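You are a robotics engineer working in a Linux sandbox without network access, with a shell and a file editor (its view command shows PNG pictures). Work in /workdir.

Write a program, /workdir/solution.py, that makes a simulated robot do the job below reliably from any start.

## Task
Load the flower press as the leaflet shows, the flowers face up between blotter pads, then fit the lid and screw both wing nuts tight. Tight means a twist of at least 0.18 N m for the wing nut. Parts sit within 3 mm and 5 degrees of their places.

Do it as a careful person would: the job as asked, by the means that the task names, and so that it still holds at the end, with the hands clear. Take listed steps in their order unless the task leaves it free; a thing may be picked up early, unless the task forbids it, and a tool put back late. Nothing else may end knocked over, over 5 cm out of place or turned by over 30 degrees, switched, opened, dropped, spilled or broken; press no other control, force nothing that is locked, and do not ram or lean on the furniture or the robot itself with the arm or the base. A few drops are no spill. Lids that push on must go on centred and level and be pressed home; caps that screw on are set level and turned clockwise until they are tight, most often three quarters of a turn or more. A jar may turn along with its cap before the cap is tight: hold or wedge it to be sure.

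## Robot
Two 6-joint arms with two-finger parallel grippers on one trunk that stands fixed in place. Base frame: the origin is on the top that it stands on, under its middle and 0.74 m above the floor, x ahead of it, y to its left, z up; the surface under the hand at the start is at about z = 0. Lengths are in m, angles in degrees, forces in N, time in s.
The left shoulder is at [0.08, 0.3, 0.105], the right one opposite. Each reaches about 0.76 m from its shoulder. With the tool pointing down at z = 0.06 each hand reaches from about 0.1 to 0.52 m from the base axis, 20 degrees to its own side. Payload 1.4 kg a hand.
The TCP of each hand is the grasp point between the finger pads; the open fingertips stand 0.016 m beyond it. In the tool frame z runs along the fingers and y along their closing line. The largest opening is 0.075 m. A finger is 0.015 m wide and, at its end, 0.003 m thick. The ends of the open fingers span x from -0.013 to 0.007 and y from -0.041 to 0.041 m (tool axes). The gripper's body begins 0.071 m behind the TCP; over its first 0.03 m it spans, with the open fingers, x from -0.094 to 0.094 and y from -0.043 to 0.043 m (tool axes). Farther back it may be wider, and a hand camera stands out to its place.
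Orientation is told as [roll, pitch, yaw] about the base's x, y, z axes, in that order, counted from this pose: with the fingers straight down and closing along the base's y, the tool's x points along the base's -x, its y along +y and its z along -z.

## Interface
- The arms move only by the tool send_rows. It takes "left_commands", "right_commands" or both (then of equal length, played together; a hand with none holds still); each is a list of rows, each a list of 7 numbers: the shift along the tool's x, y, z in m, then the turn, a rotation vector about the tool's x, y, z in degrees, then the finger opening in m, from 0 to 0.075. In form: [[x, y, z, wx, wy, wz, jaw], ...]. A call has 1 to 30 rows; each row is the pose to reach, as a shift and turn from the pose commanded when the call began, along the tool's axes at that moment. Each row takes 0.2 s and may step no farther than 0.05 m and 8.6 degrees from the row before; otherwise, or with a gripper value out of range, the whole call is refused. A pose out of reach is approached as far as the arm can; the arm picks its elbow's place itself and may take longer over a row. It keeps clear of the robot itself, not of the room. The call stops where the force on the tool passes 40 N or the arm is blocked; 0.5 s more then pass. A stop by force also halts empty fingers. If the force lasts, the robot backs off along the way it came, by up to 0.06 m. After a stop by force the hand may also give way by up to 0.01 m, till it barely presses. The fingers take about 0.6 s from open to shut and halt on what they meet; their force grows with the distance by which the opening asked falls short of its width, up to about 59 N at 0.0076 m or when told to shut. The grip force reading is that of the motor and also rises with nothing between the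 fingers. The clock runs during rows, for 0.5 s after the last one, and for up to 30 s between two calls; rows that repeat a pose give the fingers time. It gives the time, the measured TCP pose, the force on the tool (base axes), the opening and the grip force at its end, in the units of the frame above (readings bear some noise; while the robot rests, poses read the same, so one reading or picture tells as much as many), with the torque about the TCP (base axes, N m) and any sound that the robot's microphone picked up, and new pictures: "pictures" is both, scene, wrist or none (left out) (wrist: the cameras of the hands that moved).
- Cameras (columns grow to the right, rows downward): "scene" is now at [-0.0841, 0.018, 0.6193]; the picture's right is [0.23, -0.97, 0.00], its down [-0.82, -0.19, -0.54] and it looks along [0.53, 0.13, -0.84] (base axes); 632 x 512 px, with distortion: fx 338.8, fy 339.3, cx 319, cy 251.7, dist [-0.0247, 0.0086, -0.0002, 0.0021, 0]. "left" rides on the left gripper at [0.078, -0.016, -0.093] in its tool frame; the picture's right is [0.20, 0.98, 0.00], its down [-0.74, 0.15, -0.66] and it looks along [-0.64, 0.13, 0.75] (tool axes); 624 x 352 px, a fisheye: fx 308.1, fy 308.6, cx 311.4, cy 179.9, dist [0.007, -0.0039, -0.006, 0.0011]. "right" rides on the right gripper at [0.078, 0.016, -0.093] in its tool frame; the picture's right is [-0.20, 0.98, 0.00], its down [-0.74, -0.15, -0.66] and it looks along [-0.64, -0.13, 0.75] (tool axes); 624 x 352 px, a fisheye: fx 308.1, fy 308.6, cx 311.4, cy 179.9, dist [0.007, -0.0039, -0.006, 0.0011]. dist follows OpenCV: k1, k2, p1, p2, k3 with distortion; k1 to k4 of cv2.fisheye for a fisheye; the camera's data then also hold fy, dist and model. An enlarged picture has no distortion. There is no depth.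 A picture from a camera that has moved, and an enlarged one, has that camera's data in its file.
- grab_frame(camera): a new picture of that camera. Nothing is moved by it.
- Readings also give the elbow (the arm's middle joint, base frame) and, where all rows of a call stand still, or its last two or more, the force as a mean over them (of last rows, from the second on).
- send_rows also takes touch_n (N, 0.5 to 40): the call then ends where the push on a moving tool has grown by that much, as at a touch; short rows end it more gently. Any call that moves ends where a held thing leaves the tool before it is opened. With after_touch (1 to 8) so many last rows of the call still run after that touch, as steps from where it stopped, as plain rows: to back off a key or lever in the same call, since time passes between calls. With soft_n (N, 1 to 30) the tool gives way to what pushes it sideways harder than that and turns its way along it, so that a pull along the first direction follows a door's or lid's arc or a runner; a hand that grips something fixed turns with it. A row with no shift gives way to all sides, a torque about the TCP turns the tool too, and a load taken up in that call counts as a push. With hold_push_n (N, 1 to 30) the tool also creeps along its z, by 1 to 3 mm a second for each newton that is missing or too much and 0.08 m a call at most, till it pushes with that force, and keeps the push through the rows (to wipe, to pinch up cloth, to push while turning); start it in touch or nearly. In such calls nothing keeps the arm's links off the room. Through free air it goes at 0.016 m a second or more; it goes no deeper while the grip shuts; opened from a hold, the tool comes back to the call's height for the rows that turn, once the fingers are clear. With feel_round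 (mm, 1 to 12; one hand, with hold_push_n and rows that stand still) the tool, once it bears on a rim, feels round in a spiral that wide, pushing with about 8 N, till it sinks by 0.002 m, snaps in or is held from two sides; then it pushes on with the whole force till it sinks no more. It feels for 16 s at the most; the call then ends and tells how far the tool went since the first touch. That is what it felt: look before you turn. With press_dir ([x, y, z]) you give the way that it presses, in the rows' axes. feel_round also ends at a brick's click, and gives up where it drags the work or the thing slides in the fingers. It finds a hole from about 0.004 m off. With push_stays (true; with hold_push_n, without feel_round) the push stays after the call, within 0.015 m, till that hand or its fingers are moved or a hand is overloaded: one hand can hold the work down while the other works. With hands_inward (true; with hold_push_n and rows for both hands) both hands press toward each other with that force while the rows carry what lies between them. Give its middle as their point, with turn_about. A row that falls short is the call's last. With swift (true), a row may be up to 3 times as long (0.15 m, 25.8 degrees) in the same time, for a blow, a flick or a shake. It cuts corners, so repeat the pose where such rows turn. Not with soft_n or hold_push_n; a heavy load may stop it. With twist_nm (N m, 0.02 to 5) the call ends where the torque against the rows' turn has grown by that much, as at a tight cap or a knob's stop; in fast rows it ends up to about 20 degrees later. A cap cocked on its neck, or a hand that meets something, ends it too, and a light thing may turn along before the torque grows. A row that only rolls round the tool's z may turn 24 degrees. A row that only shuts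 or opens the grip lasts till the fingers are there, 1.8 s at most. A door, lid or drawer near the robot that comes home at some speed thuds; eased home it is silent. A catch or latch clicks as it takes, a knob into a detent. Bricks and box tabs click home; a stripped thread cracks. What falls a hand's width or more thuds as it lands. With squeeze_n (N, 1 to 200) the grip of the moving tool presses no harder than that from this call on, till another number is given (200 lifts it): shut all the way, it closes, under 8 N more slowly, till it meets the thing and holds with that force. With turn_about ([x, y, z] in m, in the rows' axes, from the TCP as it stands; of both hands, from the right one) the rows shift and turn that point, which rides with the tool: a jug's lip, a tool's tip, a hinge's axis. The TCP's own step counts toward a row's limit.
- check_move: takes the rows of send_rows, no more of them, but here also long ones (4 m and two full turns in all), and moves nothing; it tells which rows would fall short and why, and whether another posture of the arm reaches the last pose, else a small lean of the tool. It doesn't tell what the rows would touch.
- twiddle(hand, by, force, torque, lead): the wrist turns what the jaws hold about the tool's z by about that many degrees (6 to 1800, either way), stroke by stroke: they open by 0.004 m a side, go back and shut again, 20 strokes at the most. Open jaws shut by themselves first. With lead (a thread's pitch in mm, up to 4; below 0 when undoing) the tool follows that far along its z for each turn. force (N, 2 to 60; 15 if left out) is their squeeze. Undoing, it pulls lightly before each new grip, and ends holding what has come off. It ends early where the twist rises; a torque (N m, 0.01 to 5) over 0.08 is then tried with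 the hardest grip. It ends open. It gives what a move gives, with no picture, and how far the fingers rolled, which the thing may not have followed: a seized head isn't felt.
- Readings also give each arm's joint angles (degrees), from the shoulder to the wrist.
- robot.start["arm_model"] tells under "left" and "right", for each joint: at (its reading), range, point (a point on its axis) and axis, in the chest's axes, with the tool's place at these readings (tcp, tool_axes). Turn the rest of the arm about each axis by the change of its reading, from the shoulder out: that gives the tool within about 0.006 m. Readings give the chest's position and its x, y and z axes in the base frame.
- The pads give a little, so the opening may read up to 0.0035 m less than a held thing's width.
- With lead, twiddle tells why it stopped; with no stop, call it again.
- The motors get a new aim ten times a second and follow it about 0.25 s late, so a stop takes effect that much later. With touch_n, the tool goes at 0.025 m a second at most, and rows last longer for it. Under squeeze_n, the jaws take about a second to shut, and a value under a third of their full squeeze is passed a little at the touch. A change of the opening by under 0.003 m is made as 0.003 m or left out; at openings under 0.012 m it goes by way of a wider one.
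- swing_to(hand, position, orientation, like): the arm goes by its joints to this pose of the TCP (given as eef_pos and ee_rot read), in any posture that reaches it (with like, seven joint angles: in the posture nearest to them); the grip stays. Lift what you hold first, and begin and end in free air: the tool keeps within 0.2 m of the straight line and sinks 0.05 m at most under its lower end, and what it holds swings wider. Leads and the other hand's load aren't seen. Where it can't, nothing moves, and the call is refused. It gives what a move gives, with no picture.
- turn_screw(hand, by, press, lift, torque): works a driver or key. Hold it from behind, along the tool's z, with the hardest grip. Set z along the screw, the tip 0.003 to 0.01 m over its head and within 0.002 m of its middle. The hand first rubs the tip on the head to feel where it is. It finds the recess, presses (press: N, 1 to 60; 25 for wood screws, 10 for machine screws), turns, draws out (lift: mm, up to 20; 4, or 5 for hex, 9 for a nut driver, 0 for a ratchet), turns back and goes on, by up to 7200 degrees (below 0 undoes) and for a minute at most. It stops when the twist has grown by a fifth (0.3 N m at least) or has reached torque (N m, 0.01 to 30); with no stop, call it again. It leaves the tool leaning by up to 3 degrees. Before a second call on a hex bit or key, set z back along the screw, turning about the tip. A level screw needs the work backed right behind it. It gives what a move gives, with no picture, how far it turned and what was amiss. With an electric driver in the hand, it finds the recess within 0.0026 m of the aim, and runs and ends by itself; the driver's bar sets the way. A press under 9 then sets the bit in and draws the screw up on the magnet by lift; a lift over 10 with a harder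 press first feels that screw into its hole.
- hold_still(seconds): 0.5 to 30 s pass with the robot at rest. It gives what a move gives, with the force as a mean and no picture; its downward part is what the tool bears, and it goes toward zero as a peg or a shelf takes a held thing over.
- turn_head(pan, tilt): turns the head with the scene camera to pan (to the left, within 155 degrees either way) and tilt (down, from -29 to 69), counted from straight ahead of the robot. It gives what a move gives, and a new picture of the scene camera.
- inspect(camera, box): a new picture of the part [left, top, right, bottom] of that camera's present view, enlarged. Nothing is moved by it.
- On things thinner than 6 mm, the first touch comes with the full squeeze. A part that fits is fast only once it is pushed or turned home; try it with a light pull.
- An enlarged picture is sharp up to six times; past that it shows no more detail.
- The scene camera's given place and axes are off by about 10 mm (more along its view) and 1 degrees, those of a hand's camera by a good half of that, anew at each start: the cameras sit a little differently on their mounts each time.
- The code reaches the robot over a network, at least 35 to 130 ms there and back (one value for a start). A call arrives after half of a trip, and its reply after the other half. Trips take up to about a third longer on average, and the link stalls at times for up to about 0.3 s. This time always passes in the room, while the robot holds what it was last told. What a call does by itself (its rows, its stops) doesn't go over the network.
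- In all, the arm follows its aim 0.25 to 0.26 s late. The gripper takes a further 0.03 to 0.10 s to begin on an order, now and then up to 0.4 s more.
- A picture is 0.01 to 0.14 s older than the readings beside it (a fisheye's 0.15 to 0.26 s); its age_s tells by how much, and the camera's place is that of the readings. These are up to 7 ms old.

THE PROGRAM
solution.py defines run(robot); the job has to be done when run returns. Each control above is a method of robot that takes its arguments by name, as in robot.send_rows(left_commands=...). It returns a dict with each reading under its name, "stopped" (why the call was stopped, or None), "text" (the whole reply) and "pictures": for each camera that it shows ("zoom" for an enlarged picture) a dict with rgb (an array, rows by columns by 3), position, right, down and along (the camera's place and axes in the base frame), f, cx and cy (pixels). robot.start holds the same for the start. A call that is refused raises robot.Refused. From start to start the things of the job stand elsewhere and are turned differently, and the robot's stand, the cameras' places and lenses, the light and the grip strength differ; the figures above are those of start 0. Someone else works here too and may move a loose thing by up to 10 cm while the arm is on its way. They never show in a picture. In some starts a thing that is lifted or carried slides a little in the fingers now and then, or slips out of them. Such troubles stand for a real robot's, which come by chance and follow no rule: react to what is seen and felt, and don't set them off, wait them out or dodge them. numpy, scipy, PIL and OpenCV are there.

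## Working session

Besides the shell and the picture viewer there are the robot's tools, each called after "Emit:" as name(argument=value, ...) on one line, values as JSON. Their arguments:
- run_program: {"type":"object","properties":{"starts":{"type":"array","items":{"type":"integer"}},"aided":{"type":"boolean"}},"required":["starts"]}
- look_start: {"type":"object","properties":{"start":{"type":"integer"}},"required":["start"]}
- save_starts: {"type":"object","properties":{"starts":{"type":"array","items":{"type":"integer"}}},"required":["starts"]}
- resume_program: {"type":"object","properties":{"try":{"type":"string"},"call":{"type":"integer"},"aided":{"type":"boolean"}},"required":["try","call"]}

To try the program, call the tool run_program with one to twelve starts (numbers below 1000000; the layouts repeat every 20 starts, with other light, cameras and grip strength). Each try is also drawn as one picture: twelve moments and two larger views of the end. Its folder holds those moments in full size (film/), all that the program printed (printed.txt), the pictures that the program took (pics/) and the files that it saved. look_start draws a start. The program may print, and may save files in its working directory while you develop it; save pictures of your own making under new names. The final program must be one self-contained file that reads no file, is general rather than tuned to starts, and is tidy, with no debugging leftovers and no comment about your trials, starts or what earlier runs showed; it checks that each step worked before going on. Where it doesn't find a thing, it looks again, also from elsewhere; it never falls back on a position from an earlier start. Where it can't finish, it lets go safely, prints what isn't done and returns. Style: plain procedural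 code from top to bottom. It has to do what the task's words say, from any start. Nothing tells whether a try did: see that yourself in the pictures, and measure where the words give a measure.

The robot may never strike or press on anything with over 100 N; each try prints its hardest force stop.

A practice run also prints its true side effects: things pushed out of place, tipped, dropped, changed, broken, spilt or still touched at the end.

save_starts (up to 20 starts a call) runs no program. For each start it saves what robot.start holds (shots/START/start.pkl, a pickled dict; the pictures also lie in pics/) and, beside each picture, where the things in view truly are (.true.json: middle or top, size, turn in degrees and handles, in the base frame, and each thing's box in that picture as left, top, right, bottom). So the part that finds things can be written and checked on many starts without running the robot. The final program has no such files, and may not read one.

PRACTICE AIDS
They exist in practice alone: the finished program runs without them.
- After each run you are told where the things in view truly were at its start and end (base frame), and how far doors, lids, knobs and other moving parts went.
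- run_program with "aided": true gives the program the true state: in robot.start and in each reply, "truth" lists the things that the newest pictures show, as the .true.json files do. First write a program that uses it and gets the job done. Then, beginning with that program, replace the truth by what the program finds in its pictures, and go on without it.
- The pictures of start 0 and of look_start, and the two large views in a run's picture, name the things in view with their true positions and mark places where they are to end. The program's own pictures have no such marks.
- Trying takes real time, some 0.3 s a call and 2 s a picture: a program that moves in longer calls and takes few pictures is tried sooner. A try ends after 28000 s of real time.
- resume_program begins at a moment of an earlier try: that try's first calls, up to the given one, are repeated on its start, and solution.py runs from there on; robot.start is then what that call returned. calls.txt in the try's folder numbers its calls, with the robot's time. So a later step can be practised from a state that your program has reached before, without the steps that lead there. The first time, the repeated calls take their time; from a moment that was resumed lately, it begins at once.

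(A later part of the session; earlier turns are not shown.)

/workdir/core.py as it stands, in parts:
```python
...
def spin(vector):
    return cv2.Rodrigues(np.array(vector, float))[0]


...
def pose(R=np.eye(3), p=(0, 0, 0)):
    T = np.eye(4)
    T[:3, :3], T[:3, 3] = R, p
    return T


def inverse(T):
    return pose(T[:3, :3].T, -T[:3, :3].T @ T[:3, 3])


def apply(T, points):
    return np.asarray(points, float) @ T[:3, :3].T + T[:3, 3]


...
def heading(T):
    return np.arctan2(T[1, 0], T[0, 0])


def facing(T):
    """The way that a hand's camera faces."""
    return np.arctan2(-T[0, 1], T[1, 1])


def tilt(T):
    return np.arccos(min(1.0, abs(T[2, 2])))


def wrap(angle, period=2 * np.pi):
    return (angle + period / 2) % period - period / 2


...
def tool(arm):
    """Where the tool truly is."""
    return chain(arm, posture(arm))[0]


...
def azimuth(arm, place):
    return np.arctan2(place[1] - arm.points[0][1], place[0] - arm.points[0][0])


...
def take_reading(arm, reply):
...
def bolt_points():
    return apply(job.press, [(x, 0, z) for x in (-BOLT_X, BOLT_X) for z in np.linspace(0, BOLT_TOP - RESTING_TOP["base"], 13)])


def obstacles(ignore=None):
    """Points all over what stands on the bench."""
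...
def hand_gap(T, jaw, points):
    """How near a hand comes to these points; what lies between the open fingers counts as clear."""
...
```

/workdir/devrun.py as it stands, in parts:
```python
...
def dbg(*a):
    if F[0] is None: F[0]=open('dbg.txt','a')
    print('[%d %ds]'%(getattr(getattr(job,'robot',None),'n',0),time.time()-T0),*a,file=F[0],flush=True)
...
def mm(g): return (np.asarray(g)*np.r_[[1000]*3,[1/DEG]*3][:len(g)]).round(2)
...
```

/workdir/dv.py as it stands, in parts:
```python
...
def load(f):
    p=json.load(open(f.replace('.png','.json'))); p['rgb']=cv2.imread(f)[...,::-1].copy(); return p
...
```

```bash
cd /workdir && sed -n '/^\[737 /,/^\[787 /p' runs/029_start1/dbg.txt | cut -c1-150 | head -60; grep -h -B1 "MISHAP the nut was not gripped" runs/029_*/dbg.txt | grep width | awk '{print $4}' | sort | uniq -c
```

```text
[737 6308s] press 0.98 57 [-0.22  0.43  0.02 -0.07  0.01  0.32]
[737 6308s] lid 0.96 [ 0.8   0.25  0.77  0.08  0.26 -0.18] slope -0.23
[737 6308s] ROUND 1 rise 0.40
[737 6308s] SCREW 1 85.6
[739 6312s] nut 0.99 1.00 [-1.03  0.48  0.46  0.23 -0.24 45.03] [319.58  39.89  86.34] yaw 45
[740 6313s]    miss [ 0.47  1.14  1.73  0.04  0.04 90.25] turn 90
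[742 6318s] nut 0.98 0.95 [ 0.27 -0.61  0.26  0.28  0.21  1.71] [319.85  39.29  86.14] yaw 47
[742 6318s]    miss [0.47 0.09 0.79 0.01 0.25 1.59] turn 92
[743 6323s] width 0.0022
[743 6323s] MISHAP the nut was not gripped
[747 6333s] press 0.98 56 [ 0.41 -1.09  0.23 -0.05 -0.01  0.01]
[749 6336s] nut 0.99 0.96 [-1.54  1.24  0.42  0.11 -0.14 45.87] [319.5   39.56  86.3 ] yaw 46
[750 6338s]    miss [ 0.03  1.74  4.22  0.08  0.15 91.05] turn 91
[752 6343s] nut 0.98 0.91 [-0.27 -1.49  0.28  0.19  0.25  1.2 ] [319.23  38.07  86.17] yaw 47
[752 6343s]    miss [0.57 1.67 1.37 0.16 0.24 1.41] turn 93
[754 6346s] nut 0.98 0.94 [ 0.81  0.49  0.28  0.19 -0.01 -0.17] [320.04  38.56  86.16] yaw 47
[754 6346s]    miss [0.83 0.27 1.68 0.12 0.14 0.25] turn 92
[756 6349s] nut 0.97 0.95 [-0.69 -0.34  0.21  0.22  0.05 -0.21] [319.35  38.22  86.09] yaw 47
[756 6349s]    miss [0.54 0.93 2.07 0.25 0.28 0.42] turn 92
[758 6352s] nut 0.97 0.95 [0.86 0.57 0.22 0.24 0.17 0.92] [320.21  38.79  86.1 ] yaw 48
[758 6352s]    miss [1.42 0.69 0.48 0.06 0.06 0.73] turn 93
[759 6356s] width 0.0022
[759 6356s] MISHAP the nut was not gripped
[763 6365s] press 1.00 58 [-0.32 -0.05  0.13 -0.07  0.01  0.08]
[765 6369s] nut 0.99 1.00 [-1.23  0.73  0.43  0.07 -0.06 46.  ] [319.6   39.01  86.31] yaw 46
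[766 6370s]    miss [ 0.61  1.04  2.72  0.06  0.29 91.26] turn 91
[768 6374s] nut 0.98 0.89 [-0.14 -1.41  0.28  0.2   0.05  0.88] [319.46  37.6   86.16] yaw 47
[768 6374s]    miss [0.28 1.66 1.27 0.23 0.31 1.09] turn 92
[769 6378s] width 0.0137
[771 6397s] !! call 771 send_rows stopped in row 9 (left hand): the torque grew by the amount asked; the commanded pose is now the measured one []
[771 6397s] turned False 181 z 85.9 0.0137 [-0.8, 0.4, 0.7] [-0.09, -0.09, -0.04] [321.29  38.97  89.17]
[773 6407s]    push 3.5 yaw 5.8 0.0137 [-0.4, 0.3, 13.2] [0.13, -0.04, 0.28] [320.75  39.38  87.78]
[774 6412s]    push 4.0 yaw 4.6 0.0137 [-0.5, 0.5, 13.2] [0.13, -0.02, 0.27] [320.77  39.49  87.68]
[775 6417s]    push 4.5 yaw 2.9 0.0137 [-2.0, 0.2, 12.3] [0.07, -0.02, 0.24] [320.75  39.33  87.57]
[776 6422s]    push 5.0 yaw 0.6 0.0137 [0.7, -1.8, 13.8] [0.13, 0.0, 0.23] [320.82  39.43  87.57]
[777 6427s]    push 5.5 yaw -2.5 0.0135 [1.4, -2.3, 15.1] [0.09, -0.01, 0.15] [320.92  39.16  87.36]
[778 6431s]    push 5.5 yaw -5.8 0.0133 [0.6, -0.6, 13.4] [0.09, -0.03, 0.16] [321.03  39.14  87.15]
[779 6436s]    push 5.5 yaw -9.2 0.013 [0.6, -2.7, 14.4] [0.1, 0.02, 0.07] [321.07  39.01  87.04]
[780 6440s]    push 5.5 yaw -12.5 0.013 [0.8, -1.5, 13.5] [0.04, 0.04, 0.11] [321.21  39.02  86.84]
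[781 6445s]    push 5.5 yaw -14.7 0.0129 [0.7, -0.9, 13.4] [0.11, 0.02, 0.3] [320.84  38.92  86.83]
[782 6449s]    push 5.5 yaw -15.7 0.0127 [1.1, -1.9, 14.2] [0.01, 0.03, 0.49] [320.65  38.84  86.83]
[786 6461s] CHECKPOINT nut_786
[787 6461s] TRUE after 1 z 85.7 True  base [0.32, 0.12] -90.0 [-1,-1 z27] ye-50,0 ye-2,1 ye45,0 [-1,0 z42] pu-49,1 pu-1,0 pu47,0 [1,2 z56] pi-47,2 pi0
     19 0.0
      5 0.0018
      4 0.0019
     15 0.002
      8 0.0022
      2 0.0023
```

```bash
cd /workdir && for s in 0 1 2 4 5 6 7 9 12 17 18; do echo "== $s: $(grep -h -B1 "MISHAP the nut was not gripped" runs/029_start$s/dbg.txt | grep width | awk '{printf "%s%s ", $1,$4}')"; done; for s in 0 1 2 4 5 6 7 9 12 17 18; do echo "== $s: $(grep -h MISHAP runs/029_start$s/dbg.txt | grep -v "nut was not gripped" | sed 's/ [0-9]*s\] MISHAP//' | cut -c1-60 | tr '\n' ';' | cut -c1-900)"; done; cat tmp/rv.py
```

```text
== 0: [8660.0023 
== 1: [6730.0022 [7430.0022 [7590.0022 [8260.0019 
== 2: 
== 4: 
== 5: [6000.002 [7100.002 [7340.0 [7440.002 [7560.002 [7660.002 [7850.002 [7950.002 [8050.002 [8150.0018 [8590.0 [8690.002 [8790.0 [8890.002 [8990.0 [9090.002 [9190.0 [9290.0018 [9390.002 [9490.0018 
== 6: 
== 7: 
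== 9: 
== 12: [7650.0023 
== 17: [5600.0 
== 18: [8130.002 [8230.002 [8490.0 [8600.002 [8700.0019 [8800.0 [8920.0019 [9070.0022 [9170.0 [9280.0 [9540.0022 [9780.0019 [10020.0 [10280.0 [10400.0018 [10500.0 [10600.0 [10860.0022 [10960.0 [11140.0018 [11240.0 [11360.0022 [11500.0022 [11620.0 [11720.0 [11820.0 
== 0: [301 stopped in row 4 (right hand): the held thing left the ;[329 stopped in row 4 (left hand): the held thing left the t;
== 1: [188 stopped in row 12 (left hand): the held thing left the ;[343 stopped in row 8 (right hand): the held thing left the ;
== 2: [90 stopped in row 19 (left hand): the held thing left the t;[140 the flower slipped out;
== 4: [136 stopped in row 18 (right hand): the held thing left the;[196 stopped in row 12 (left hand): the held thing left the ;[266 stopped in row 6 (left hand): the held thing left the t;
== 5: [315 stopped in row 4 (right hand): the held thing left the ;
== 6: [149 the hand has landed on something;[296 stopped in row 5 (left hand): the held thing left the t;[326 stopped in row 4 (left hand): the held thing left the t;[467 the left hand cannot reach [0.407 0.061 0.115];
== 7: [304 the hand has landed on something;[316 stopped in row 4 (left hand): the held thing left the t;[489 the hand would not come to its place;[504 the nut is not where it was;[623 the nut is not where it was;[631 the nut is not where it was;[639 the nut is not where it was;[647 the nut is not where it was;[657 the nut is not where it was;[667 the nut is not where it was;[685 the nut is not where it was;[695 the nut is not where it was;[713 the nut is not where it was;[733 the nut is not where it was;
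== 9: [73 stopped in row 17 (left hand): the held thing left the t;[113 stopped in row 8 (left hand): the held thing left the t;[154 the flower was not gripped;[163 the flower was not gripped;
== 12: [85 stopped in row 8 (left hand): the held thing left the to;[146 the flower is no longer where it was;[377 stopped in row 6 (left hand): the held thing left the t;
== 17: [291 the hand has landed on something;[454 the hand has landed on something;[462 the nut is not where it was;[476 the hand has landed on something;[485 the nut is not where it was;[567 the nut is not where it was;[572 the nut is not where it was;[581 the nut is not where it was;[597 the nut is not where it was;
== 18: [99 stopped in row 9 (right hand): the held thing left the t;[123 the hand has landed on something;[334 stopped in row 17 (left hand): the held thing left the ;[1196 the left hand cannot reach [ 0.393 -0.008  0.113];
import sys; sys.path.insert(0,"/workdir")
from devrun import *
run=sys.argv[1]; ims=[]
for c in sys.argv[2:]:
    g=sorted(glob.glob('runs/%s/views/%04d_*.pkl'%(run,int(c))))[0]
    v,kw=getview(g); im=canvas(v,mask=False); s=400/max(im.shape[:2]); im=cv2.resize(im,None,fx=s,fy=s,interpolation=cv2.INTER_AREA)
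    im=np.clip(im*1.25,0,255).astype(np.uint8); cv2.putText(im,c,(5,20),0,.6,(255,255,255),2); ims.append(im)
wr('tmp/a.png',tile(ims,4))
```

```bash
cd /workdir && python3 tmp/rv.py 029_start1 742 758 768 672 && cp tmp/a.png tmp/b.png && python3 - <<'E'
import pickle,sys
sys.path.insert(0,'/workdir')
log=pickle.load(open('runs/029_start1/log.pkl','rb'))
for n,name,kw,r in log:
    if n in (741,743,744,757,759,767,769):
        print(n,name,{k:v for k,v in kw.items() if 'commands' not in k},{k[5:]:r[k] for k in r if k.startswith('left_') and 'joint' not in k and 'elbow' not in k})
E
ls runs/029_start1/pics | tail -5
```

```text
741 send_rows {} {'eef_pos': [0.3202, 0.033, 0.1108], 'ee_rot': [-1.7, -12.6, 47.5], 'contact_force': [0.7, -1.6, 0.9], 'wrist_torque': [0.02, 0.03, 0.02], 'width': 0.06, 'grasp_force': 0.1}
743 send_rows {'squeeze_n': 200} {'eef_pos': [0.319, 0.0318, 0.1142], 'ee_rot': [-2.1, -12.1, 47.5], 'contact_force': [0.5, -2.2, 0.4], 'mean force': [1.14, -1.39, 0.72], 'wrist_torque': [0.11, 0.01, 0.07], 'width': 0.0022, 'grasp_force': 52.1}
744 send_rows {} {'eef_pos': [0.3192, 0.0321, 0.1141], 'ee_rot': [-2.1, -12.1, 47.6], 'contact_force': [1.2, -2.1, 1.2], 'mean force': [0.94, -1.72, 1.37], 'wrist_torque': [0.05, 0.03, 0.01], 'width': 0.0604, 'grasp_force': 0.1}
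757 send_rows {} {'eef_pos': [0.3188, 0.0319, 0.1105], 'ee_rot': [-1.6, -12.4, 49.2], 'contact_force': [-0.5, 0.5, -1.2], 'wrist_torque': [0.02, -0.02, 0.01], 'width': 0.06, 'grasp_force': 0.1}
759 send_rows {'squeeze_n': 200} {'eef_pos': [0.3183, 0.0309, 0.115], 'ee_rot': [-2.1, -12.0, 49.2], 'contact_force': [-1.0, -1.3, 0.8], 'mean force': [-0.1, -0.23, -0.43], 'wrist_torque': [0.03, 0.01, 0.04], 'width': 0.0022, 'grasp_force': 51.9}
767 send_rows {} {'eef_pos': [0.3192, 0.033, 0.1087], 'ee_rot': [-1.1, -12.4, 48.0], 'contact_force': [-0.7, 0.0, -1.7], 'wrist_torque': [-0.01, -0.02, 0.0], 'width': 0.06, 'grasp_force': 0.1}
769 send_rows {'squeeze_n': 200} {'eef_pos': [0.3197, 0.0329, 0.1089], 'ee_rot': [-1.2, -12.4, 48.1], 'contact_force': [0.1, 0.4, 0.6], 'mean force': [-0.05, 0.36, -0.36], 'wrist_torque': [-0.02, 0.0, 0.01], 'width': 0.0137, 'grasp_force': 52.6}
935_zoom.png
938_zoom.json
938_zoom.png
940_zoom.json
940_zoom.png
```

View /workdir/tmp/b.png

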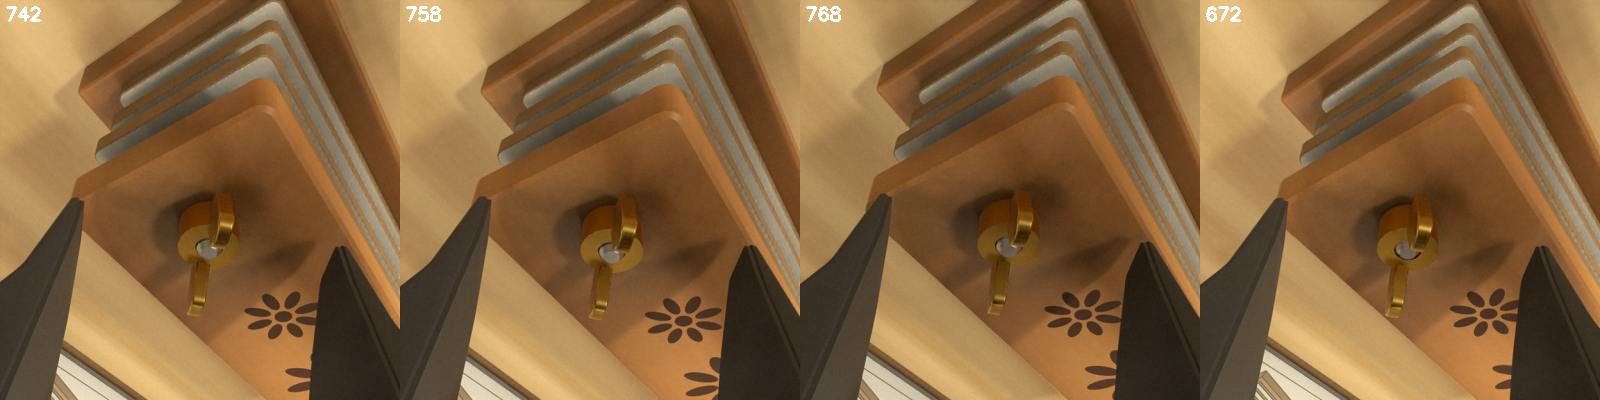

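```bash
cd /workdir && cat > tmp/grips.py <<'E'
import sys; sys.path.insert(0,'/workdir')
from devrun import *
rows=[]
for d in sys.argv[1:]:
    cks=sorted(glob.glob(d+'/ck_lid*.pkl'))
    if not cks: continue
    n0,st=pickle.load(open(cks[0],'rb')); vars(job).update(st); arm=job.left
    log=pickle.load(open(d+'/log.pkl','rb')); prev=None; out=[]
    nutz={}
    for l in open(d+'/dbg.txt'):
        w=l.split()
        if len(w)>3 and w[2]=='nut' and 'yaw' in l:
            import re; b=re.findall(r'\[([-\d.e ]+)\]',l); nutz[int(w[0][1:])]=[float(x) for x in b[-1].split()]
    for n,name,kw,r in log:
        if n<=n0 or 'left_eef_pos' not in r: continue
        take_reading(arm,r); T=tool(arm); tip=apply(T,(0,0,TIP))*1000
        if kw.get('squeeze_n')==200 and tip[2]>70 and n-1 in nutz:
            nut=np.array(nutz[n-1]); loc=prevT[:3,:3].T@(prev-nut); f=facing(prevT)
            out.append((n,prev[2]-job.top*1000,prev[2]-nut[2],tip[2]-prev[2],(prev-nut)[:2]@(np.cos(f),np.sin(f)),loc[1],r['left_width']*1000,wrap(f-azimuth(arm,tip/1000))/DEG))
        prev,prevT=tip,T
    o=np.array(out); 
    if not len(o): continue
    bad=o[:,6]<10
    print(d[-7:],'top %.1f'%(job.top*1000),'n',len(o),'good tip-nut pct',np.percentile(o[~bad,2],[5,50,95]).round(1),'rise',np.percentile(o[~bad,3],[50,95]).round(1))
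    for x in o[bad][:6]: print('    bad',x.round(1))
    rows+=out
o=np.array(rows)
for lo in np.arange(2,9,0.5):
    m=(o[:,2]>=lo)&(o[:,2]<lo+.5)
    if m.any(): print(lo,m.sum(),(o[m,6]<10).sum())
E
python3 tmp/grips.py runs/029_start*
```

```text
_start0 top 87.1 n 32 good tip-nut pct [3.  4.3 5.7] rise [0.1 0.1]
    bad [866.    5.3   6.9   3.5  -0.5  -2.1   2.3  54.1]
_start1 top 87.1 n 33 good tip-nut pct [2.9 4.2 5.4] rise [0.1 0.2]
    bad [673.    5.4   5.3   3.4  -1.   -1.6   2.2  88.8]
    bad [743.    4.9   5.9   3.3  -1.6  -2.3   2.2  90.3]
    bad [759.    4.6   5.6   4.4  -1.4  -0.1   2.2  92.3]
    bad [826.    5.    6.2   3.8   1.4  -3.2   1.9  52.7]
start12 top 87.5 n 31 good tip-nut pct [3.4 4.1 6.2] rise [0.  0.1]
    bad [765.    5.3   6.2   3.5   0.1  -2.8   2.3  54.6]Traceback (most recent call last):
  File "/workdir/tmp/grips.py", line 24, in <module>
    print(d[-7:],'top %.1f'%(job.top*1000),'n',len(o),'good tip-nut pct',np.percentile(o[~bad,2],[5,50,95]).round(1),'rise',np.percentile(o[~bad,3],[50,95]).round(1))
                                                                         ~~~~~~~~~~~~~^^^^^^^^^^^^^^^^^^^^^
    return _quantile_unchecked(
        a, q, axis, out, overwrite_input, method, keepdims, weights)
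    return _ureduce(a,
                    func=_quantile_ureduce_func,
    ...<5 lines>...
                    overwrite_input=overwrite_input,
                    method=method)
    r = func(a, **kwargs)
    result = _quantile(arr,
                       quantiles=q,
    ...<2 lines>...
                       out=out,
                       weights=wgt)
    slices_having_nans = np.isnan(arr[-1, ...])
                                  ~~~^^^^^^^^^
IndexError: index -1 is out of bounds for axis 0 with size 0
```

```bash
cd /workdir && sed -i 's/    print(d\[-7:\]/    if (~bad).any(): print(d[-7:]/' tmp/grips.py && python3 tmp/grips.py runs/029_start* 2>&1 | tail -n +9
```

```text
    bad [765.    5.3   6.2   3.5   0.1  -2.8   2.3  54.6]
    bad [560.   13.1   4.8   0.    1.3  -2.2   0.  107. ]
start18 top 89.8 n 51 good tip-nut pct [3.7 4.9 6.7] rise [0.1 0.2]
    bad [813.    4.1   6.5   4.2  -1.2  -0.6   2.   89.1]
    bad [823.    5.    7.3   1.3  -1.8  -1.9   2.   89.7]
    bad [849.    3.8   7.1   3.7  -0.   -1.1   0.   90. ]
    bad [860.    4.2   7.5   2.2  -1.5  -2.    2.   91.4]
    bad [870.    4.8   8.1   1.7   0.   -1.4   1.9  90.9]
    bad [880.    4.2   7.5   4.2  -1.2  -1.2   0.   91.6]
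_start2 top 87.7 n 28 good tip-nut pct [3.  4.5 6.3] rise [0.1 0.2]
_start4 top 86.9 n 31 good tip-nut pct [2.9 4.6 6.3] rise [0.1 0.2]
_start5 top 89.6 n 44 good tip-nut pct [2.9 4.9 6.5] rise [0.1 0.1]
    bad [600.    4.6   6.3   3.3  -1.3  -2.4   2.   91.8]
    bad [710.    5.1   7.7   1.2  -1.4  -0.6   2.   90. ]
    bad [734.    5.1   8.    1.9  -0.5  -2.2   0.   90.9]
    bad [744.    4.2   7.    3.6  -1.9  -2.    2.   87.3]
    bad [756.    4.4   7.3   2.   -1.4  -2.3   2.   87.5]
    bad [766.    4.    6.8   3.6  -0.4  -1.9   2.   86.8]
_start6 top 87.3 n 30 good tip-nut pct [2.9 4.  5.1] rise [0.1 0.2]
_start7 top 86.7 n 9 good tip-nut pct [3.3 4.2 4.8] rise [0.1 0.1]
_start9 top 88.7 n 27 good tip-nut pct [3.1 4.6 7.2] rise [0.1 0.2]
2.0 2 0
2.5 14 0
3.0 18 0
3.5 52 0
4.0 63 0
4.5 40 1
5.0 29 1
5.5 21 2
6.0 21 4
6.5 12 4
7.0 21 18
7.5 8 8
8.0 11 10
8.5 2 2
```

```bash
cd /workdir && sed -n '/CHECKPOINT lid/,/^\[500 /p' runs/029_start17/dbg.txt | cut -c1-150 | head -75
```

```text
[444 4177s] CHECKPOINT lid63
[446 4179s] press 0.86 50 [ 0.41  0.31  0.12 -0.02  0.06 -0.09]
[446 4179s] lid 0.93 [-0.26  0.09  0.93  0.12  0.1   0.15] slope -0.19
[446 4179s] SCREW 1 87.5
[449 4183s] nut 0.93 0.94 [-0.57 -0.62  0.14 -0.03 -0.52 70.21] [212.43 170.38   8.14] yaw 70
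[449 4183s] nut 0.93 0.94 [-0.07 -0.12  0.01 -0.08 -0.19 -0.  ] [212.36 170.27   8.01] yaw 70
[451 4188s] nut 0.98 1.00 [ 0.87  0.25  1.4   1.17 -0.19 71.61] [210.23 171.52   9.4 ] yaw 72
[451 4188s] nut 0.99 1.00 [ 1.31 -0.36  0.12  0.15  0.03 -0.86] [211.54 171.16   8.12] yaw 71
[451 4188s] grip left cost 2.4 lean 16
[453 4197s]    glide [0.61 1.14 2.58 3.73 0.6  0.72] [ 0.37  0.12 -7.41  0.42  0.02  0.09]
[454 4206s]    glide [0.   0.85 1.04 1.61 0.16 0.2 ] [ 0.09  0.35 -7.29  0.53  0.14  0.09]
[454 4206s] MISHAP the hand has landed on something
[457 4213s] press 0.88 51 [ 0.19 -0.7   0.16 -0.01  0.04 -0.01]
[462 4233s] nut 0.41 0.64 [-4.87  1.49 -8.41  3.23 -0.74 80.39] [189.13  83.49  -0.41] yaw 80
[462 4233s] MISHAP the nut is not where it was
[467 4253s] press 0.88 51 [ 0.33 -0.06  0.26 -0.    0.06  0.17]
[472 4263s] nut 0.98 1.00 [ 2.48  2.71 -0.11  0.35  0.29 70.27] [211.48 169.71   7.89] yaw 70
[472 4263s] nut 0.98 1.00 [-0.04 -0.11 -0.    0.05  0.15 -0.07] [211.44 169.6    8.  ] yaw 70
[474 4266s] nut 0.98 1.00 [ 0.15  1.27  1.28  0.56  0.21 70.94] [210.59 171.86   9.28] yaw 71
[474 4266s] nut 0.99 1.00 [ 1.08 -0.26  0.12  0.11  0.06  0.17] [211.67 171.61   8.12] yaw 71
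[474 4267s] grip left cost 2.9 lean 16
[475 4273s]    glide [0.26 1.64 5.77 7.37 0.72 1.13] [ 1.49 -0.43 -4.95  0.17 -0.09  0.29]
[476 4280s]    glide [0.   0.6  0.7  1.37 0.27 0.31] [ 1.25 -0.33 -4.84  0.2   0.01  0.19]
[476 4280s] MISHAP the hand has landed on something
[479 4287s] press 0.88 51 [ 0.4   0.54  0.1  -0.01  0.06  0.21]
[485 4307s] nut 0.45 0.65 [ 2.63  7.63 -7.51  2.48 -0.29 80.62] [189.63  82.63   0.49] yaw 81
[485 4307s] MISHAP the nut is not where it was
[490 4331s] press 0.88 51 [ 0.25 -0.24  0.22  0.01  0.05 -0.04]
[495 4341s] nut 0.98 1.00 [ 2.49  3.32 -0.02  0.45  0.44 70.38] [211.49 170.32   7.98] yaw 70
[495 4342s] nut 0.98 1.00 [ 0.03 -0.03  0.    0.08  0.2  -0.11] [211.52 170.29   8.  ] yaw 70
[497 4346s] nut 0.98 1.00 [-0.11  0.3   1.5   0.46  0.32 70.64] [210.41 171.59   9.5 ] yaw 71
[497 4346s] nut 0.99 1.00 [ 1.27 -0.3   0.13  0.09  0.04  0.35] [211.68 171.28   8.13] yaw 71
[497 4346s] grip left cost 3.5 lean 16
[498 4352s]    glide [0.45 1.78 5.81 7.7  0.96 1.37] [ 1.58 -1.03 -3.55  0.19 -0.31  0.09]
[499 4358s]    glide [0.   0.45 0.51 1.19 0.16 0.16] [ 1.54 -0.74 -3.44  0.22 -0.22  0.09]
[500 4364s]    glide [0.   0.43 0.49 1.12 0.18 0.13] [ 1.4  -0.62 -3.32  0.3  -0.12  0.09]
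```

```bash
cd /workdir && grep " press " runs/029_start17/dbg.txt | awk '{printf "%s %s | ", $1, $0; print ""}' | cut -d' ' -f4- | awk -F'[][]' '{split($2,a," "); if (a[1]^2+a[2]^2>4 || a[6]^2>1) print $0}' | head; sed -n '/^\[500 /,$p' runs/029_start17/dbg.txt | grep -v glide | cut -c1-140 | head -64; grep -c . runs/029_start17/dbg.txt
```

```text
press 1.00 52 [ 5.18 -3.49 -0.01  0.02  0.04  2.94] | 
[518 4452s] width 0.0328
[531 4504s] press 0.88 51 [ 1.5  -0.57  0.15 -0.01  0.06  0.23]
[534 4509s] nut 0.95 1.00 [  0.04  -1.54   0.54   2.35  -0.76 110.69] [199.04 -34.54   8.54] yaw 111
[534 4509s] nut 0.96 1.00 [ 0.22 -0.39  0.03  0.16  0.31  0.08] [199.26 -34.93   8.03] yaw 111
[534 4509s] grip left cost 0.6 lean 0
[539 4515s] width 0.0138
[542 4527s] nut 0.97 1.00 [-0.08  0.42  0.17  0.51 -0.5   0.32] [235.57  54.14 112.12] yaw -146
[542 4527s] bolt 0.72 21 [-2.81 -2.71 -0.  ]
[546 4538s] sunk [-0.23 -0.25 -0.45] aim [ 0. -0.  0.] [2.1, -2.7, 4.6]
[547 4539s]    seen 0.99 [-0.28 -0.48 -0.21]
[549 4545s] nut 0.97 1.00 [-0.07  0.12 -0.04  0.35  0.6   0.41] [232.38  51.42 113.44] yaw -146
[549 4545s] bolt 0.59 17 [-0.59 -0.33 -0.  ]
[551 4573s] turned True 180 z 95.9 0.0138 [1.1, -1.0, 0.8] [0.04, -0.02, 0.05] [230.35  51.37  97.43]
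[552 4575s]    miss [  0.73   0.16   2.11  15.93  10.21 178.6 ] turn 90
[555 4582s] nut 0.91 0.78 [-15.92  -6.3   -0.08   0.18   0.01  14.  ] [214.65  44.77  95.35] yaw 48
[555 4582s]    miss [15.98  6.41  0.12  0.07  0.17 13.79] turn 108
[557 4584s] nut 0.94 0.82 [ 0.02 -2.75 -0.09 -0.07 -0.23 -0.92] [214.66  42.02  95.34] yaw 47
[557 4584s]    miss [0.26 2.94 0.08 0.02 0.08 1.02] turn 107
[559 4587s] nut 0.93 0.83 [ 0.34 -0.13 -0.12 -0.13 -0.07  0.43] [215.    41.89  95.31] yaw 47
[559 4587s]    miss [0.26 0.12 0.59 0.02 0.1  0.29] turn 107
[560 4589s] width 0.0
[560 4589s] MISHAP the nut was not gripped
[565 4598s] press 0.88 51 [ 0.53 -0.32  0.18 -0.    0.05  0.11]
[567 4602s] nut 0.79 0.49 [-16.8    8.16  -0.26  -0.15  -0.06  36.33] [218.43  61.26  95.17] yaw 36
[567 4602s] MISHAP the nut is not where it was
[570 4607s] press 0.88 51 [ 0.31  0.2   0.15 -0.    0.05 -0.01]
[572 4611s] nut 0.78 0.50 [-16.52   8.09  -0.26  -0.18  -0.13  36.19] [219.    61.39  95.17] yaw 36
[572 4611s] MISHAP the nut is not where it was
[575 4616s] press 0.88 51 [-0.18  0.08  0.08 -0.01  0.05  0.05]
[581 4643s] nut 0.69 0.35 [ -5.33   6.03  -9.56  -4.04   3.89 109.25] [187.67  79.03  -1.56] yaw 109
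[581 4643s] MISHAP the nut is not where it was
[586 4661s] press 1.00 52 [ 5.18 -3.49 -0.01  0.02  0.04  2.94]
[591 4674s] nut 0.98 0.96 [ 0.88 -5.87  0.19  0.09  0.87 80.1 ] [191.88  83.13   8.19] yaw 80
[591 4674s] nut 0.99 0.96 [ 0.16 -0.09  0.03 -0.26  0.27 -0.05] [192.04  83.04   8.03] yaw 80
[593 4680s] nut 0.98 0.72 [-1.66  0.53  3.42 69.15 59.5  71.36] [187.38  82.57  11.42] yaw 86
[595 4697s] nut 0.99 1.00 [ 0.75  1.67  0.56  0.51  0.35 81.  ] [193.13  83.24   8.56] yaw 81
[595 4697s] nut 0.99 1.00 [ 0.05 -0.01  0.02  0.05  0.31  0.04] [193.17  83.23   8.02] yaw 81
[597 4713s] nut 0.60 0.49 [ 14.66  -5.22   8.63  44.36 107.21 103.09] [202.84  77.01  16.63] yaw 139
[597 4713s] MISHAP the nut is not where it was
[601 4721s] TRUE end  base [0.283, 0.123] -114.0 [1,1 z27] ye-47,1 ye-1,2 ye46,2 [0,1 z42] pu-49,1 pu-3,1t1 pu35,-3t1 [0,1 z57] pi-49,16 pi-
[603 4734s] TRUE wait  base [0.283, 0.123] -114.0 [1,1 z27] ye-47,1 ye-1,2 ye46,2 [0,1 z42] pu-49,1 pu-3,1t1 pu35,-3t1 [0,1 z57] pi-49,16 pi
[605 4746s] TRUE wait  base [0.283, 0.123] -114.0 [1,1 z27] ye-47,1 ye-1,2 ye46,2 [0,1 z42] pu-49,1 pu-3,1t1 pu35,-3t1 [0,1 z57] pi-49,16 pi
[605 4746s] end cpu 77.59093358
450
```

View /workdir/runs/029_start17/film.png

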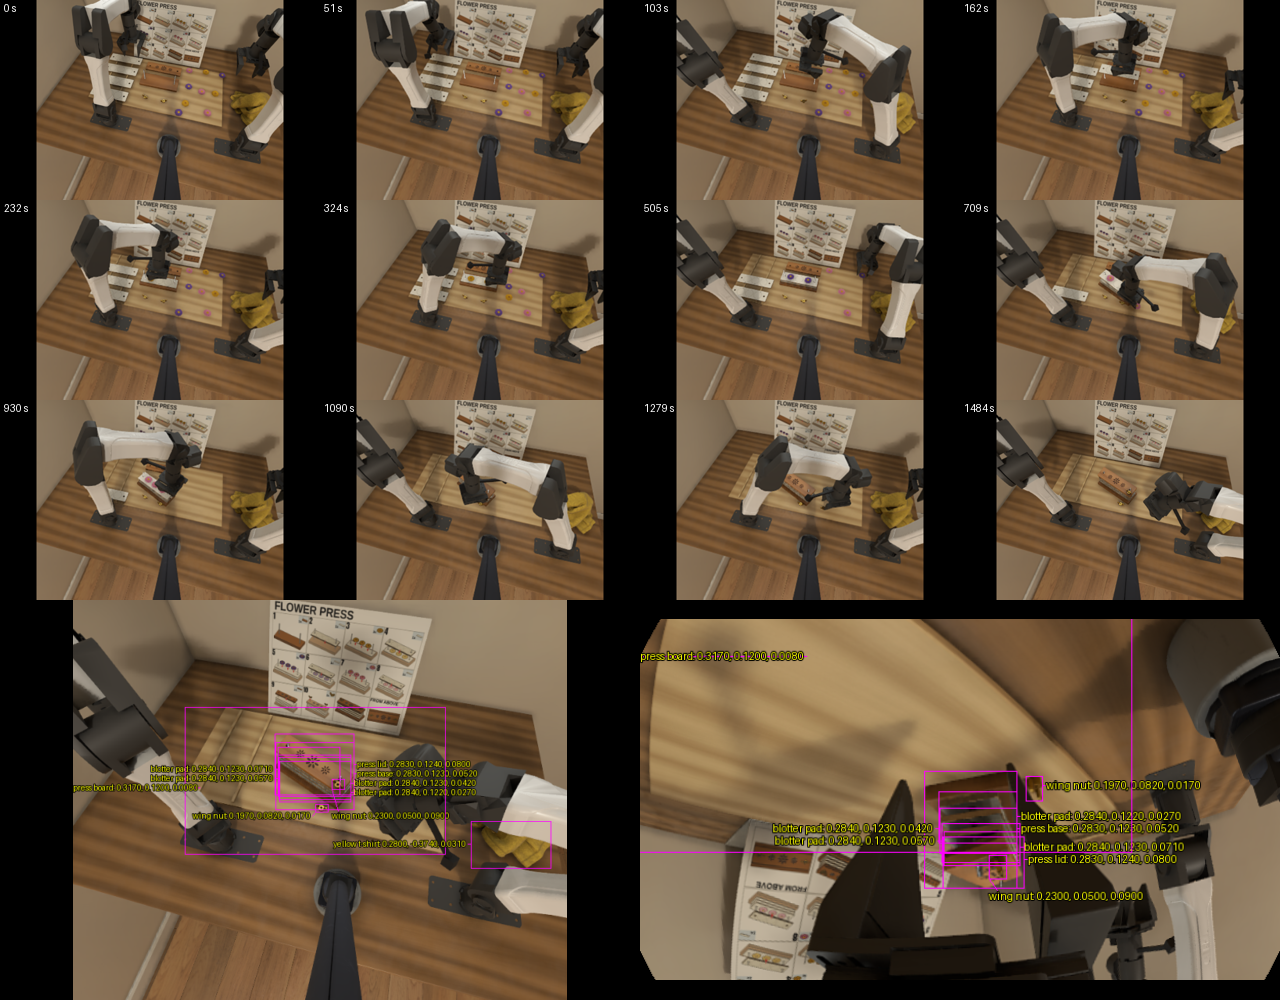

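```bash
cd /workdir && sed -n '/^\[27[0-9] /,/^\[305 /p' runs/029_start17/dbg.txt | cut -c1-150 | tail -32;  echo; sed -n '/^\[29[0-9] /,/^\[315 /p' runs/029_start7/dbg.txt | cut -c1-150 | head -24
```

```text
[270 1880s]    glide [0.   0.22 0.11 0.1  0.11 0.  ] [-0.69 -0.2  -1.68 -0.02  0.09 -0.07]
[271 1882s] width 0.0304 8.0
[274 1893s] in hand 0.99 0.73 False True [ 0.01  0.1   0.31  2.28  2.24 -0.  ]
[275 1897s]    glide [0.76 0.39 3.52 3.75 0.88 0.99] [ 0.4   0.44 -0.24 -0.18 -0.2  -0.12]
[279 1903s] press 0.97 60 [-0.17 -0.18  0.1  -0.09  0.05 -0.05]
[279 1903s] pad 1.00 122 [-0.46  0.72  0.28 -0.19  0.58  0.12]
[279 1903s]   laid 0.97 0.84 False True [-47.75  -0.52] tilt 6
[279 1903s]   laid 0.94 0.86 False True [48.95 -0.51] tilt 3
[280 1905s] flower pink [ 0.446 -0.03   0.013] 1.00 right [1.3, 1.0] 3
[284 1928s] see pink 0.98 0.90 False True [ 1.35 -2.85  2.51] [447.35 -32.85  11.01] tilt 4
[285 1931s]    glide [0.55 0.73 6.11 6.56 0.71 0.87] [-0.37 -0.81 -3.18 -0.1   0.35 -0.25]
[286 1932s]    glide [0.   0.31 0.16 0.14 0.09 0.21] [ 0.31 -0.64 -0.16  0.15  0.08 -0.16]
[287 1935s] width 0.0307 4.5
[287 1935s] pass to [0.1976 0.0002 0.008 ] lean -0
[287 1935s] low way 0
[289 1948s] in hand 0.98 0.90 False True [-1.21 -1.66 -0.04 -1.87 -0.76 -0.  ]
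[290 1958s]    glide [0.73 0.95 2.34 3.81 0.55 0.8 ] [-1.31  1.53 -5.88 -0.21  0.22  0.21]
[291 1964s]    glide [0.32 0.65 0.39 0.91 0.   0.17] [-0.84  1.79 -5.37 -0.08  0.27  0.41]
[291 1964s] MISHAP the hand has landed on something
[293 1981s]    glide [0.77 0.96 2.71 3.8  0.74 1.04] [-1.18  1.07 -4.4   0.01  0.23  0.21]
[294 1987s]    glide [0.27 0.48 0.3  0.67 0.   0.11] [-1.06  1.34 -3.83  0.23  0.45  0.21]
[295 1992s]    glide [0.27 0.42 0.25 0.65 0.   0.11] [-1.24  1.35 -3.76  0.28  0.77  0.31]
[296 1997s]    glide [0.3  0.41 0.25 0.62 0.   0.06] [-1.57  1.42 -3.51  0.5   1.21  0.51]
[297 2002s]    glide [0.37 0.38 0.23 0.57 0.   0.  ] [-2.4   1.34 -3.63  0.75  1.86  0.31]
[298 2008s]    glide [0.46 0.4  0.25 0.51 0.   0.26] [-2.94  1.92 -3.58  1.06  2.5   0.31]
[300 2024s]    glide [0.52 0.2  0.84 1.48 0.75 1.29] [-0.28  0.86 -4.35  0.36 -0.17  0.12]
[301 2029s]    glide [0.12 0.47 0.31 0.71 0.   0.  ] [-0.43  0.87 -4.17  0.45  0.    0.03]
[302 2034s]    glide [0.13 0.45 0.3  0.68 0.   0.12] [-0.63  0.89 -4.    0.5   0.31  0.02]
[303 2040s]    glide [0.16 0.43 0.28 0.64 0.   0.16] [-1.27  0.84 -3.93  0.66  0.68  0.12]
[304 2045s]    glide [0.25 0.42 0.29 0.57 0.   0.19] [-1.56  0.97 -3.8   0.82  1.16  0.31]
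[305 2051s]    glide [0.32 0.41 0.28 0.55 0.   0.09] [-2.13  1.1  -3.66  1.08  1.7   0.41]

[293 2863s] press 0.97 60 [-0.    0.04  0.08 -0.08 -0.13 -0.  ]
[293 2863s] pad 0.98 119 [ 0.45 -0.1   0.47 -0.08  0.42  0.1 ]
[293 2864s]   laid 0.95 0.87 False True [-47.45   0.59] tilt 4
[293 2864s]   laid 0.91 0.70 False True [48.55 -0.64] tilt 4
[294 2866s] flower pink [ 0.446 -0.06   0.013] 1.00 right [1.7, 0.9] 4
[298 2884s] see pink 0.97 0.86 False True [ 0.7  -2.61 -0.84] [446.7  -62.61   7.66] tilt 1
[299 2888s]    glide [0.26 0.21 8.52 7.78 0.7  0.9 ] [ 0.52  0.35  0.81  0.21 -0.22 -0.13]
[300 2891s] width 0.0325 2.8
[300 2891s] pass to [ 0.1887 -0.0032  0.008 ] lean -0
[300 2891s] low way 0
[302 2904s] in hand 0.98 0.87 False True [-1.21 -2.32  0.01  0.1   0.32 -0.  ]
[304 2920s]    glide [ 0.69  2.83  3.19  4.97 -0.3   0.52] [ -2.46  -0.36 -29.    -1.7    1.49  -0.25]
[304 2920s] MISHAP the hand has landed on something
[307 2943s]    glide [ 0.71  2.14  3.07  4.19 -0.52  0.74] [ -3.96  -2.56 -23.45  -2.11   1.71  -0.22]
[308 2946s] !! call 308 send_rows None [('right hand out of reach, approached as far as the arm can', "row 1 (row 1: the arm can't take that pose from
[310 2949s] flower pink [ 0.19  -0.002  0.013] 0.95 left [0.0, 0.8] 4
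[313 3034s] see pink 0.97 0.90 False True [2.64 0.01 0.13] [192.64  -1.99   8.63] tilt 3
[314 3086s]    glide [0.21 2.03 4.05 6.14 0.75 0.85] [-0.19  0.05 -0.83  0.09 -0.09  0.15]
[315 3093s] width 0.0303 0.6
```

```bash
cd /workdir && cat > tmp/path.py <<'E'
import sys; sys.path.insert(0,'/workdir')
from devrun import *
d,call,ck=sys.argv[1],int(sys.argv[2]),sys.argv[3]
n0,st=pickle.load(open('runs/%s/%s'%(d,ck),'rb')); vars(job).update(st)
log=pickle.load(open('runs/%s/log.pkl'%d,'rb'))
prev={}
for n,name,kw,r in log:
    if n==call:
        a='left' if 'left_commands' in kw else 'right'; arm=getattr(job,a); rows=np.array(kw[a+'_commands'])
        take_reading(arm,prev); T0=tool(arm); w=arm.width; take_reading(arm,r); T1=tool(arm)
        P=lambda row: pose(spin(row[3:6]*DEG),row[:3])
        pts=obstacles(); print('press',job.press[:3,3],heading(job.press)/DEG,'start',T0[:3,3],facing(T0)/DEG,'end',T1[:3,3],facing(T1)/DEG, r[a+'_contact_force'])
        for row in rows:
            T=T0@P(row); print(mm(T[:3,3]),'yaw %.0f tilt %.0f gap %.1f'%(facing(T)/DEG,tilt(T)/DEG,1000*hand_gap(T,w,pts)),'bolt',mm(apply(inverse(T),bolt_points()[-1])))
    if 'left_eef_pos' in r: prev=r
E
ls runs/029_start17/*.pkl; python3 tmp/path.py 029_start17 288 ck_pad36.pkl
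```

```text
runs/029_start17/ck_cal.pkl
runs/029_start17/ck_lid63.pkl
runs/029_start17/ck_pad21.pkl
runs/029_start17/ck_pad36.pkl
runs/029_start17/ck_pad51.pkl
runs/029_start17/ck_pad6.pkl
runs/029_start17/ck_pink_398.pkl
runs/029_start17/ck_purple_228.pkl
runs/029_start17/ck_yellow_155.pkl
runs/029_start17/lags.pkl
runs/029_start17/log.pkl
press [0.3226 0.1217 0.023 ] -89.64928177939369 start [ 0.4463 -0.0314  0.0266] 134.2739775879243 end [ 0.2019 -0.0012  0.0451] 64.9573074765619 [-0.4, 0.1, -0.5]
[444.29 -30.34  61.26] yaw 134 tilt 1 gap 34.2 bolt [-133.84   37.49  -36.79]
[448.13 -38.9   54.29] yaw 135 tilt 2 gap 42.9 bolt [-142.93   35.53  -41.39]
[420.58 -21.29  69.02] yaw 129 tilt 2 gap 29.1 bolt [-108.28   37.96  -25.92]
[401.17 -19.76  68.34] yaw 123 tilt 2 gap 28.8 bolt [-92.42  32.54 -26.18]
[381.77 -18.23  67.72] yaw 118 tilt 2 gap 28.5 bolt [-78.61  24.66 -26.51]
[362.4  -16.69  67.15] yaw 113 tilt 2 gap 24.1 bolt [-67.16  14.65 -26.91]
[343.04 -15.14  66.65] yaw 107 tilt 2 gap 18.2 bolt [-58.34   2.91 -27.39]
[323.7  -13.59  66.2 ] yaw 102 tilt 2 gap 13.3 bolt [-52.36 -10.18 -27.95]
[304.39 -12.05  65.8 ] yaw 97 tilt 2 gap 10.5 bolt [-49.37 -24.16 -28.6 ]
[285.1  -10.51  65.47] yaw 91 tilt 2 gap 10.2 bolt [-49.48 -38.6  -29.34]
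[265.82  -8.98  65.18] yaw 86 tilt 2 gap 16.7 bolt [-52.72 -53.03 -30.18]
[246.58  -7.45  64.95] yaw 81 tilt 2 gap 22.2 bolt [-59.09 -66.99 -31.12]
[227.35  -5.94  64.78] yaw 75 tilt 2 gap 34.6 bolt [-68.5  -80.03 -32.17]
[208.15  -4.45  64.64] yaw 70 tilt 3 gap 46.4 bolt [-80.83 -91.7  -33.33]
[188.97  -2.98  64.56] yaw 65 tilt 3 gap 56.2 bolt [ -95.89 -101.58  -34.61]
[201.71  -5.35  65.58] yaw 66 tilt 3 gap 45.2 bolt [-91.41 -90.54 -32.29]
[201.71  -5.35  65.58] yaw 66 tilt 3 gap 45.2 bolt [-91.41 -90.54 -32.29]
[198.22  -8.22  39.38] yaw 64 tilt 2 gap 31.3 bolt [-94.95 -91.14 -60.62]
[197.02  -8.48  36.39] yaw 64 tilt 2 gap 28.0 bolt [-95.31 -92.37 -63.66]
[195.82  -8.76  33.41] yaw 64 tilt 2 gap 24.9 bolt [-95.67 -93.64 -66.68]
[194.6   -9.08  30.44] yaw 64 tilt 2 gap 21.7 bolt [-96.03 -94.93 -69.67]
[194.6   -9.08  30.44] yaw 64 tilt 2 gap 21.7 bolt [-96.03 -94.93 -69.67]
[194.6   -9.08  30.44] yaw 64 tilt 2 gap 21.7 bolt [-96.03 -94.93 -69.67]
[196.55  -7.04  43.39] yaw 65 tilt 1 gap 36.1 bolt [-94.45 -94.03 -55.76]
```

```bash
cd /workdir && sed -n '/CHECKPOINT lid/,/^\[640 /p' runs/029_start7/dbg.txt | grep -v "glide\|  miss\|width 0.0137\|turned True" | cut -c1-130 | awk '!/\] nut 0.9[5-9]|\] nut 1.00/' | head -50; echo; sed -n '/CHECKPOINT lid/,/^\[500 /p' runs/029_start6/dbg.txt | grep -v "glide" | cut -c1-130 | head -44
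```

```text
[429 3332s] CHECKPOINT lid63
[431 3334s] press 0.90 52 [-0.26  0.38  0.23 -0.03  0.04  0.03]
[431 3334s] lid 0.92 [-1.69  0.56  0.73  0.23  0.15  0.15] slope -0.36
[431 3334s] SCREW 1 87.2
[436 3343s] grip left cost 0.7 lean 16
[462 3470s] width 0.0138
[465 3479s] bolt 0.97 28 [-0.83  0.74  0.  ]
[489 3525s] MISHAP the hand would not come to its place
[495 3540s] press 0.93 55 [-0.92  0.56  0.28 -0.07  0.13  0.07]
[500 3569s] nut 0.90 0.75 [ 1.96  3.74 -5.79  0.89 -0.14 39.82] [190.96  62.74   2.21] yaw 40
[500 3569s] nut 0.91 0.77 [-0.34  1.01  0.03  0.33  0.16 -0.41] [190.62  63.75   0.03] yaw 39
[504 3595s] nut 0.89 0.39 [17.91 -1.24  1.76 -6.91 -2.41 70.18] [205.53  63.51   9.76] yaw 70
[504 3595s] MISHAP the nut is not where it was
[507 3604s] press 0.98 56 [ 3.49 -1.91 -0.15 -0.    0.03  1.86]
[510 3609s] nut 0.94 0.99 [-0.26  0.33 -0.03  0.26 -0.05 -0.1 ] [213.41 -55.05   7.97] yaw 133
[512 3614s] grip left cost 0.0 lean 12
[515 3619s] width 0.0138
[517 3628s] bolt 0.86 25 [1.11 0.24 0.  ]
[531 3672s] sunk [-0.52  0.54 -4.02] aim [ 0. -0.  0.] [0.1, -1.2, -0.1]
[532 3673s]    seen 0.97 [-0.42  0.48 -4.14]
[538 3718s] width 0.0138
[546 3762s] width 0.0138
[554 3804s] width 0.0138
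[562 3846s] width 0.0138
[572 3889s] width 0.0138
[580 3925s] width 0.0138
[588 3969s] width 0.0138
[596 4024s] width 0.0138
[606 4084s] width 0.0138
[611 4133s] CHECKPOINT nut_611
[613 4136s] press 0.57 33 [ 0.54 -1.62  0.05 -0.1  -0.    0.35]
[613 4136s] press 0.64 37 [ 0.49 -1.64 -0.08 -0.62 -0.32  0.31]
[618 4141s] press 0.95 54 [-0.73 -2.39  0.28 -0.04  0.04 -0.48]
[618 4141s] lid 0.98 [-0.96  2.25  0.9   0.12 -0.02  0.26] slope -0.34
[618 4141s] SCREW -1 87.2
[623 4155s] nut 0.94 0.42 [ 9.96  4.15  8.25 92.43 -9.15 -4.02] [198.96  71.15  16.25] yaw -8
[623 4155s] MISHAP the nut is not where it was
[626 4163s] press 0.98 57 [-0.76 -0.02  0.17 -0.03  0.08  1.1 ]
[631 4172s] nut 0.00 0.00 [0. 0. 0. 0. 0. 0.] [410. 212.   8.] yaw 0
[631 4172s] MISHAP the nut is not where it was
[634 4178s] press 0.98 57 [ 0.85  0.43  0.05 -0.04  0.08  0.14]
[639 4193s] nut 0.93 0.54 [ 15.73   1.7    6.22  87.92  -7.02 -14.65] [204.73  68.7   14.22] yaw -14
[639 4193s] MISHAP the nut is not where it was
[642 4201s] press 0.98 57 [-0.33 -0.68  0.04 -0.04  0.07 -0.19]
[647 4214s] nut 0.94 0.41 [10.68  4.17  9.23 93.81 -9.83 -2.03] [197.68  71.17  17.23] yaw -8
[647 4214s] MISHAP the nut is not where it was
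[650 4221s] press 0.98 57 [-0.02  0.02  0.08 -0.03  0.08  0.07]
[657 4238s] nut 0.94 0.43 [13.85  1.84  6.66 89.6  -6.94 -5.59] [200.85  68.84  14.66] yaw -8
[657 4238s] MISHAP the nut is not where it was
[660 4246s] press 0.98 57 [-0.18  0.14  0.07 -0.04  0.08 -0.03]

[457 1133s] CHECKPOINT lid63
[459 1136s] press 1.00 58 [-0.58 -1.55  0.17 -0.03 -0.03 -0.21]
[459 1136s] lid 0.93 [0.32 0.11 1.5  0.33 0.76 0.01] slope -1.65
[459 1136s] SCREW 1 87.8
[462 1141s] nut 0.98 1.00 [ 0.46  1.78  1.02  1.06 -0.05 69.75] [271.46 218.78   9.02] yaw 70
[462 1141s] nut 0.99 1.00 [ 0.97 -0.29  0.11  0.32 -0.05 -0.17] [272.42 218.5    8.11] yaw 70
[464 1146s] nut 0.94 0.99 [ 0.08 -0.96  0.55  1.34 -0.5  69.08] [273.51 218.54   8.55] yaw 69
[464 1146s] nut 0.95 0.99 [-0.02 -0.44  0.03  0.18  0.24  0.1 ] [273.49 218.09   8.03] yaw 69
[464 1146s] grip left cost 1.1 lean 0
[467 1151s] width 0.0136
[467 1151s] MISHAP the left hand cannot reach [0.407 0.061 0.115]
[475 1171s] press 1.00 58 [ 0.38  0.06  0.27  0.02 -0.03 -0.  ]
[478 1176s] nut 0.98 1.00 [  2.11  -4.51  -0.09   0.02   0.48 108.54] [271.11 118.49   7.91] yaw 109
[478 1176s] nut 0.98 1.00 [-0.07  0.07  0.   -0.13  0.14  0.06] [271.05 118.56   8.  ] yaw 109
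[480 1180s] nut 0.97 1.00 [ -0.08  -2.16  -0.1    0.51   0.04 109.5 ] [271.97 119.4    7.9 ] yaw 110
[480 1180s] nut 0.97 1.00 [-0.01  0.06 -0.01  0.07  0.13  0.06] [271.96 119.45   7.99] yaw 110
[480 1180s] grip left cost 0.1 lean 12
[485 1188s] width 0.0136
[487 1197s] nut 0.88 0.72 [ 0.42  0.16 -0.24 -0.42  1.57  0.89] [408.64  64.97 121.47] yaw -165
[487 1197s] bolt 1.00 29 [-0.69  0.47 -0.  ]
```

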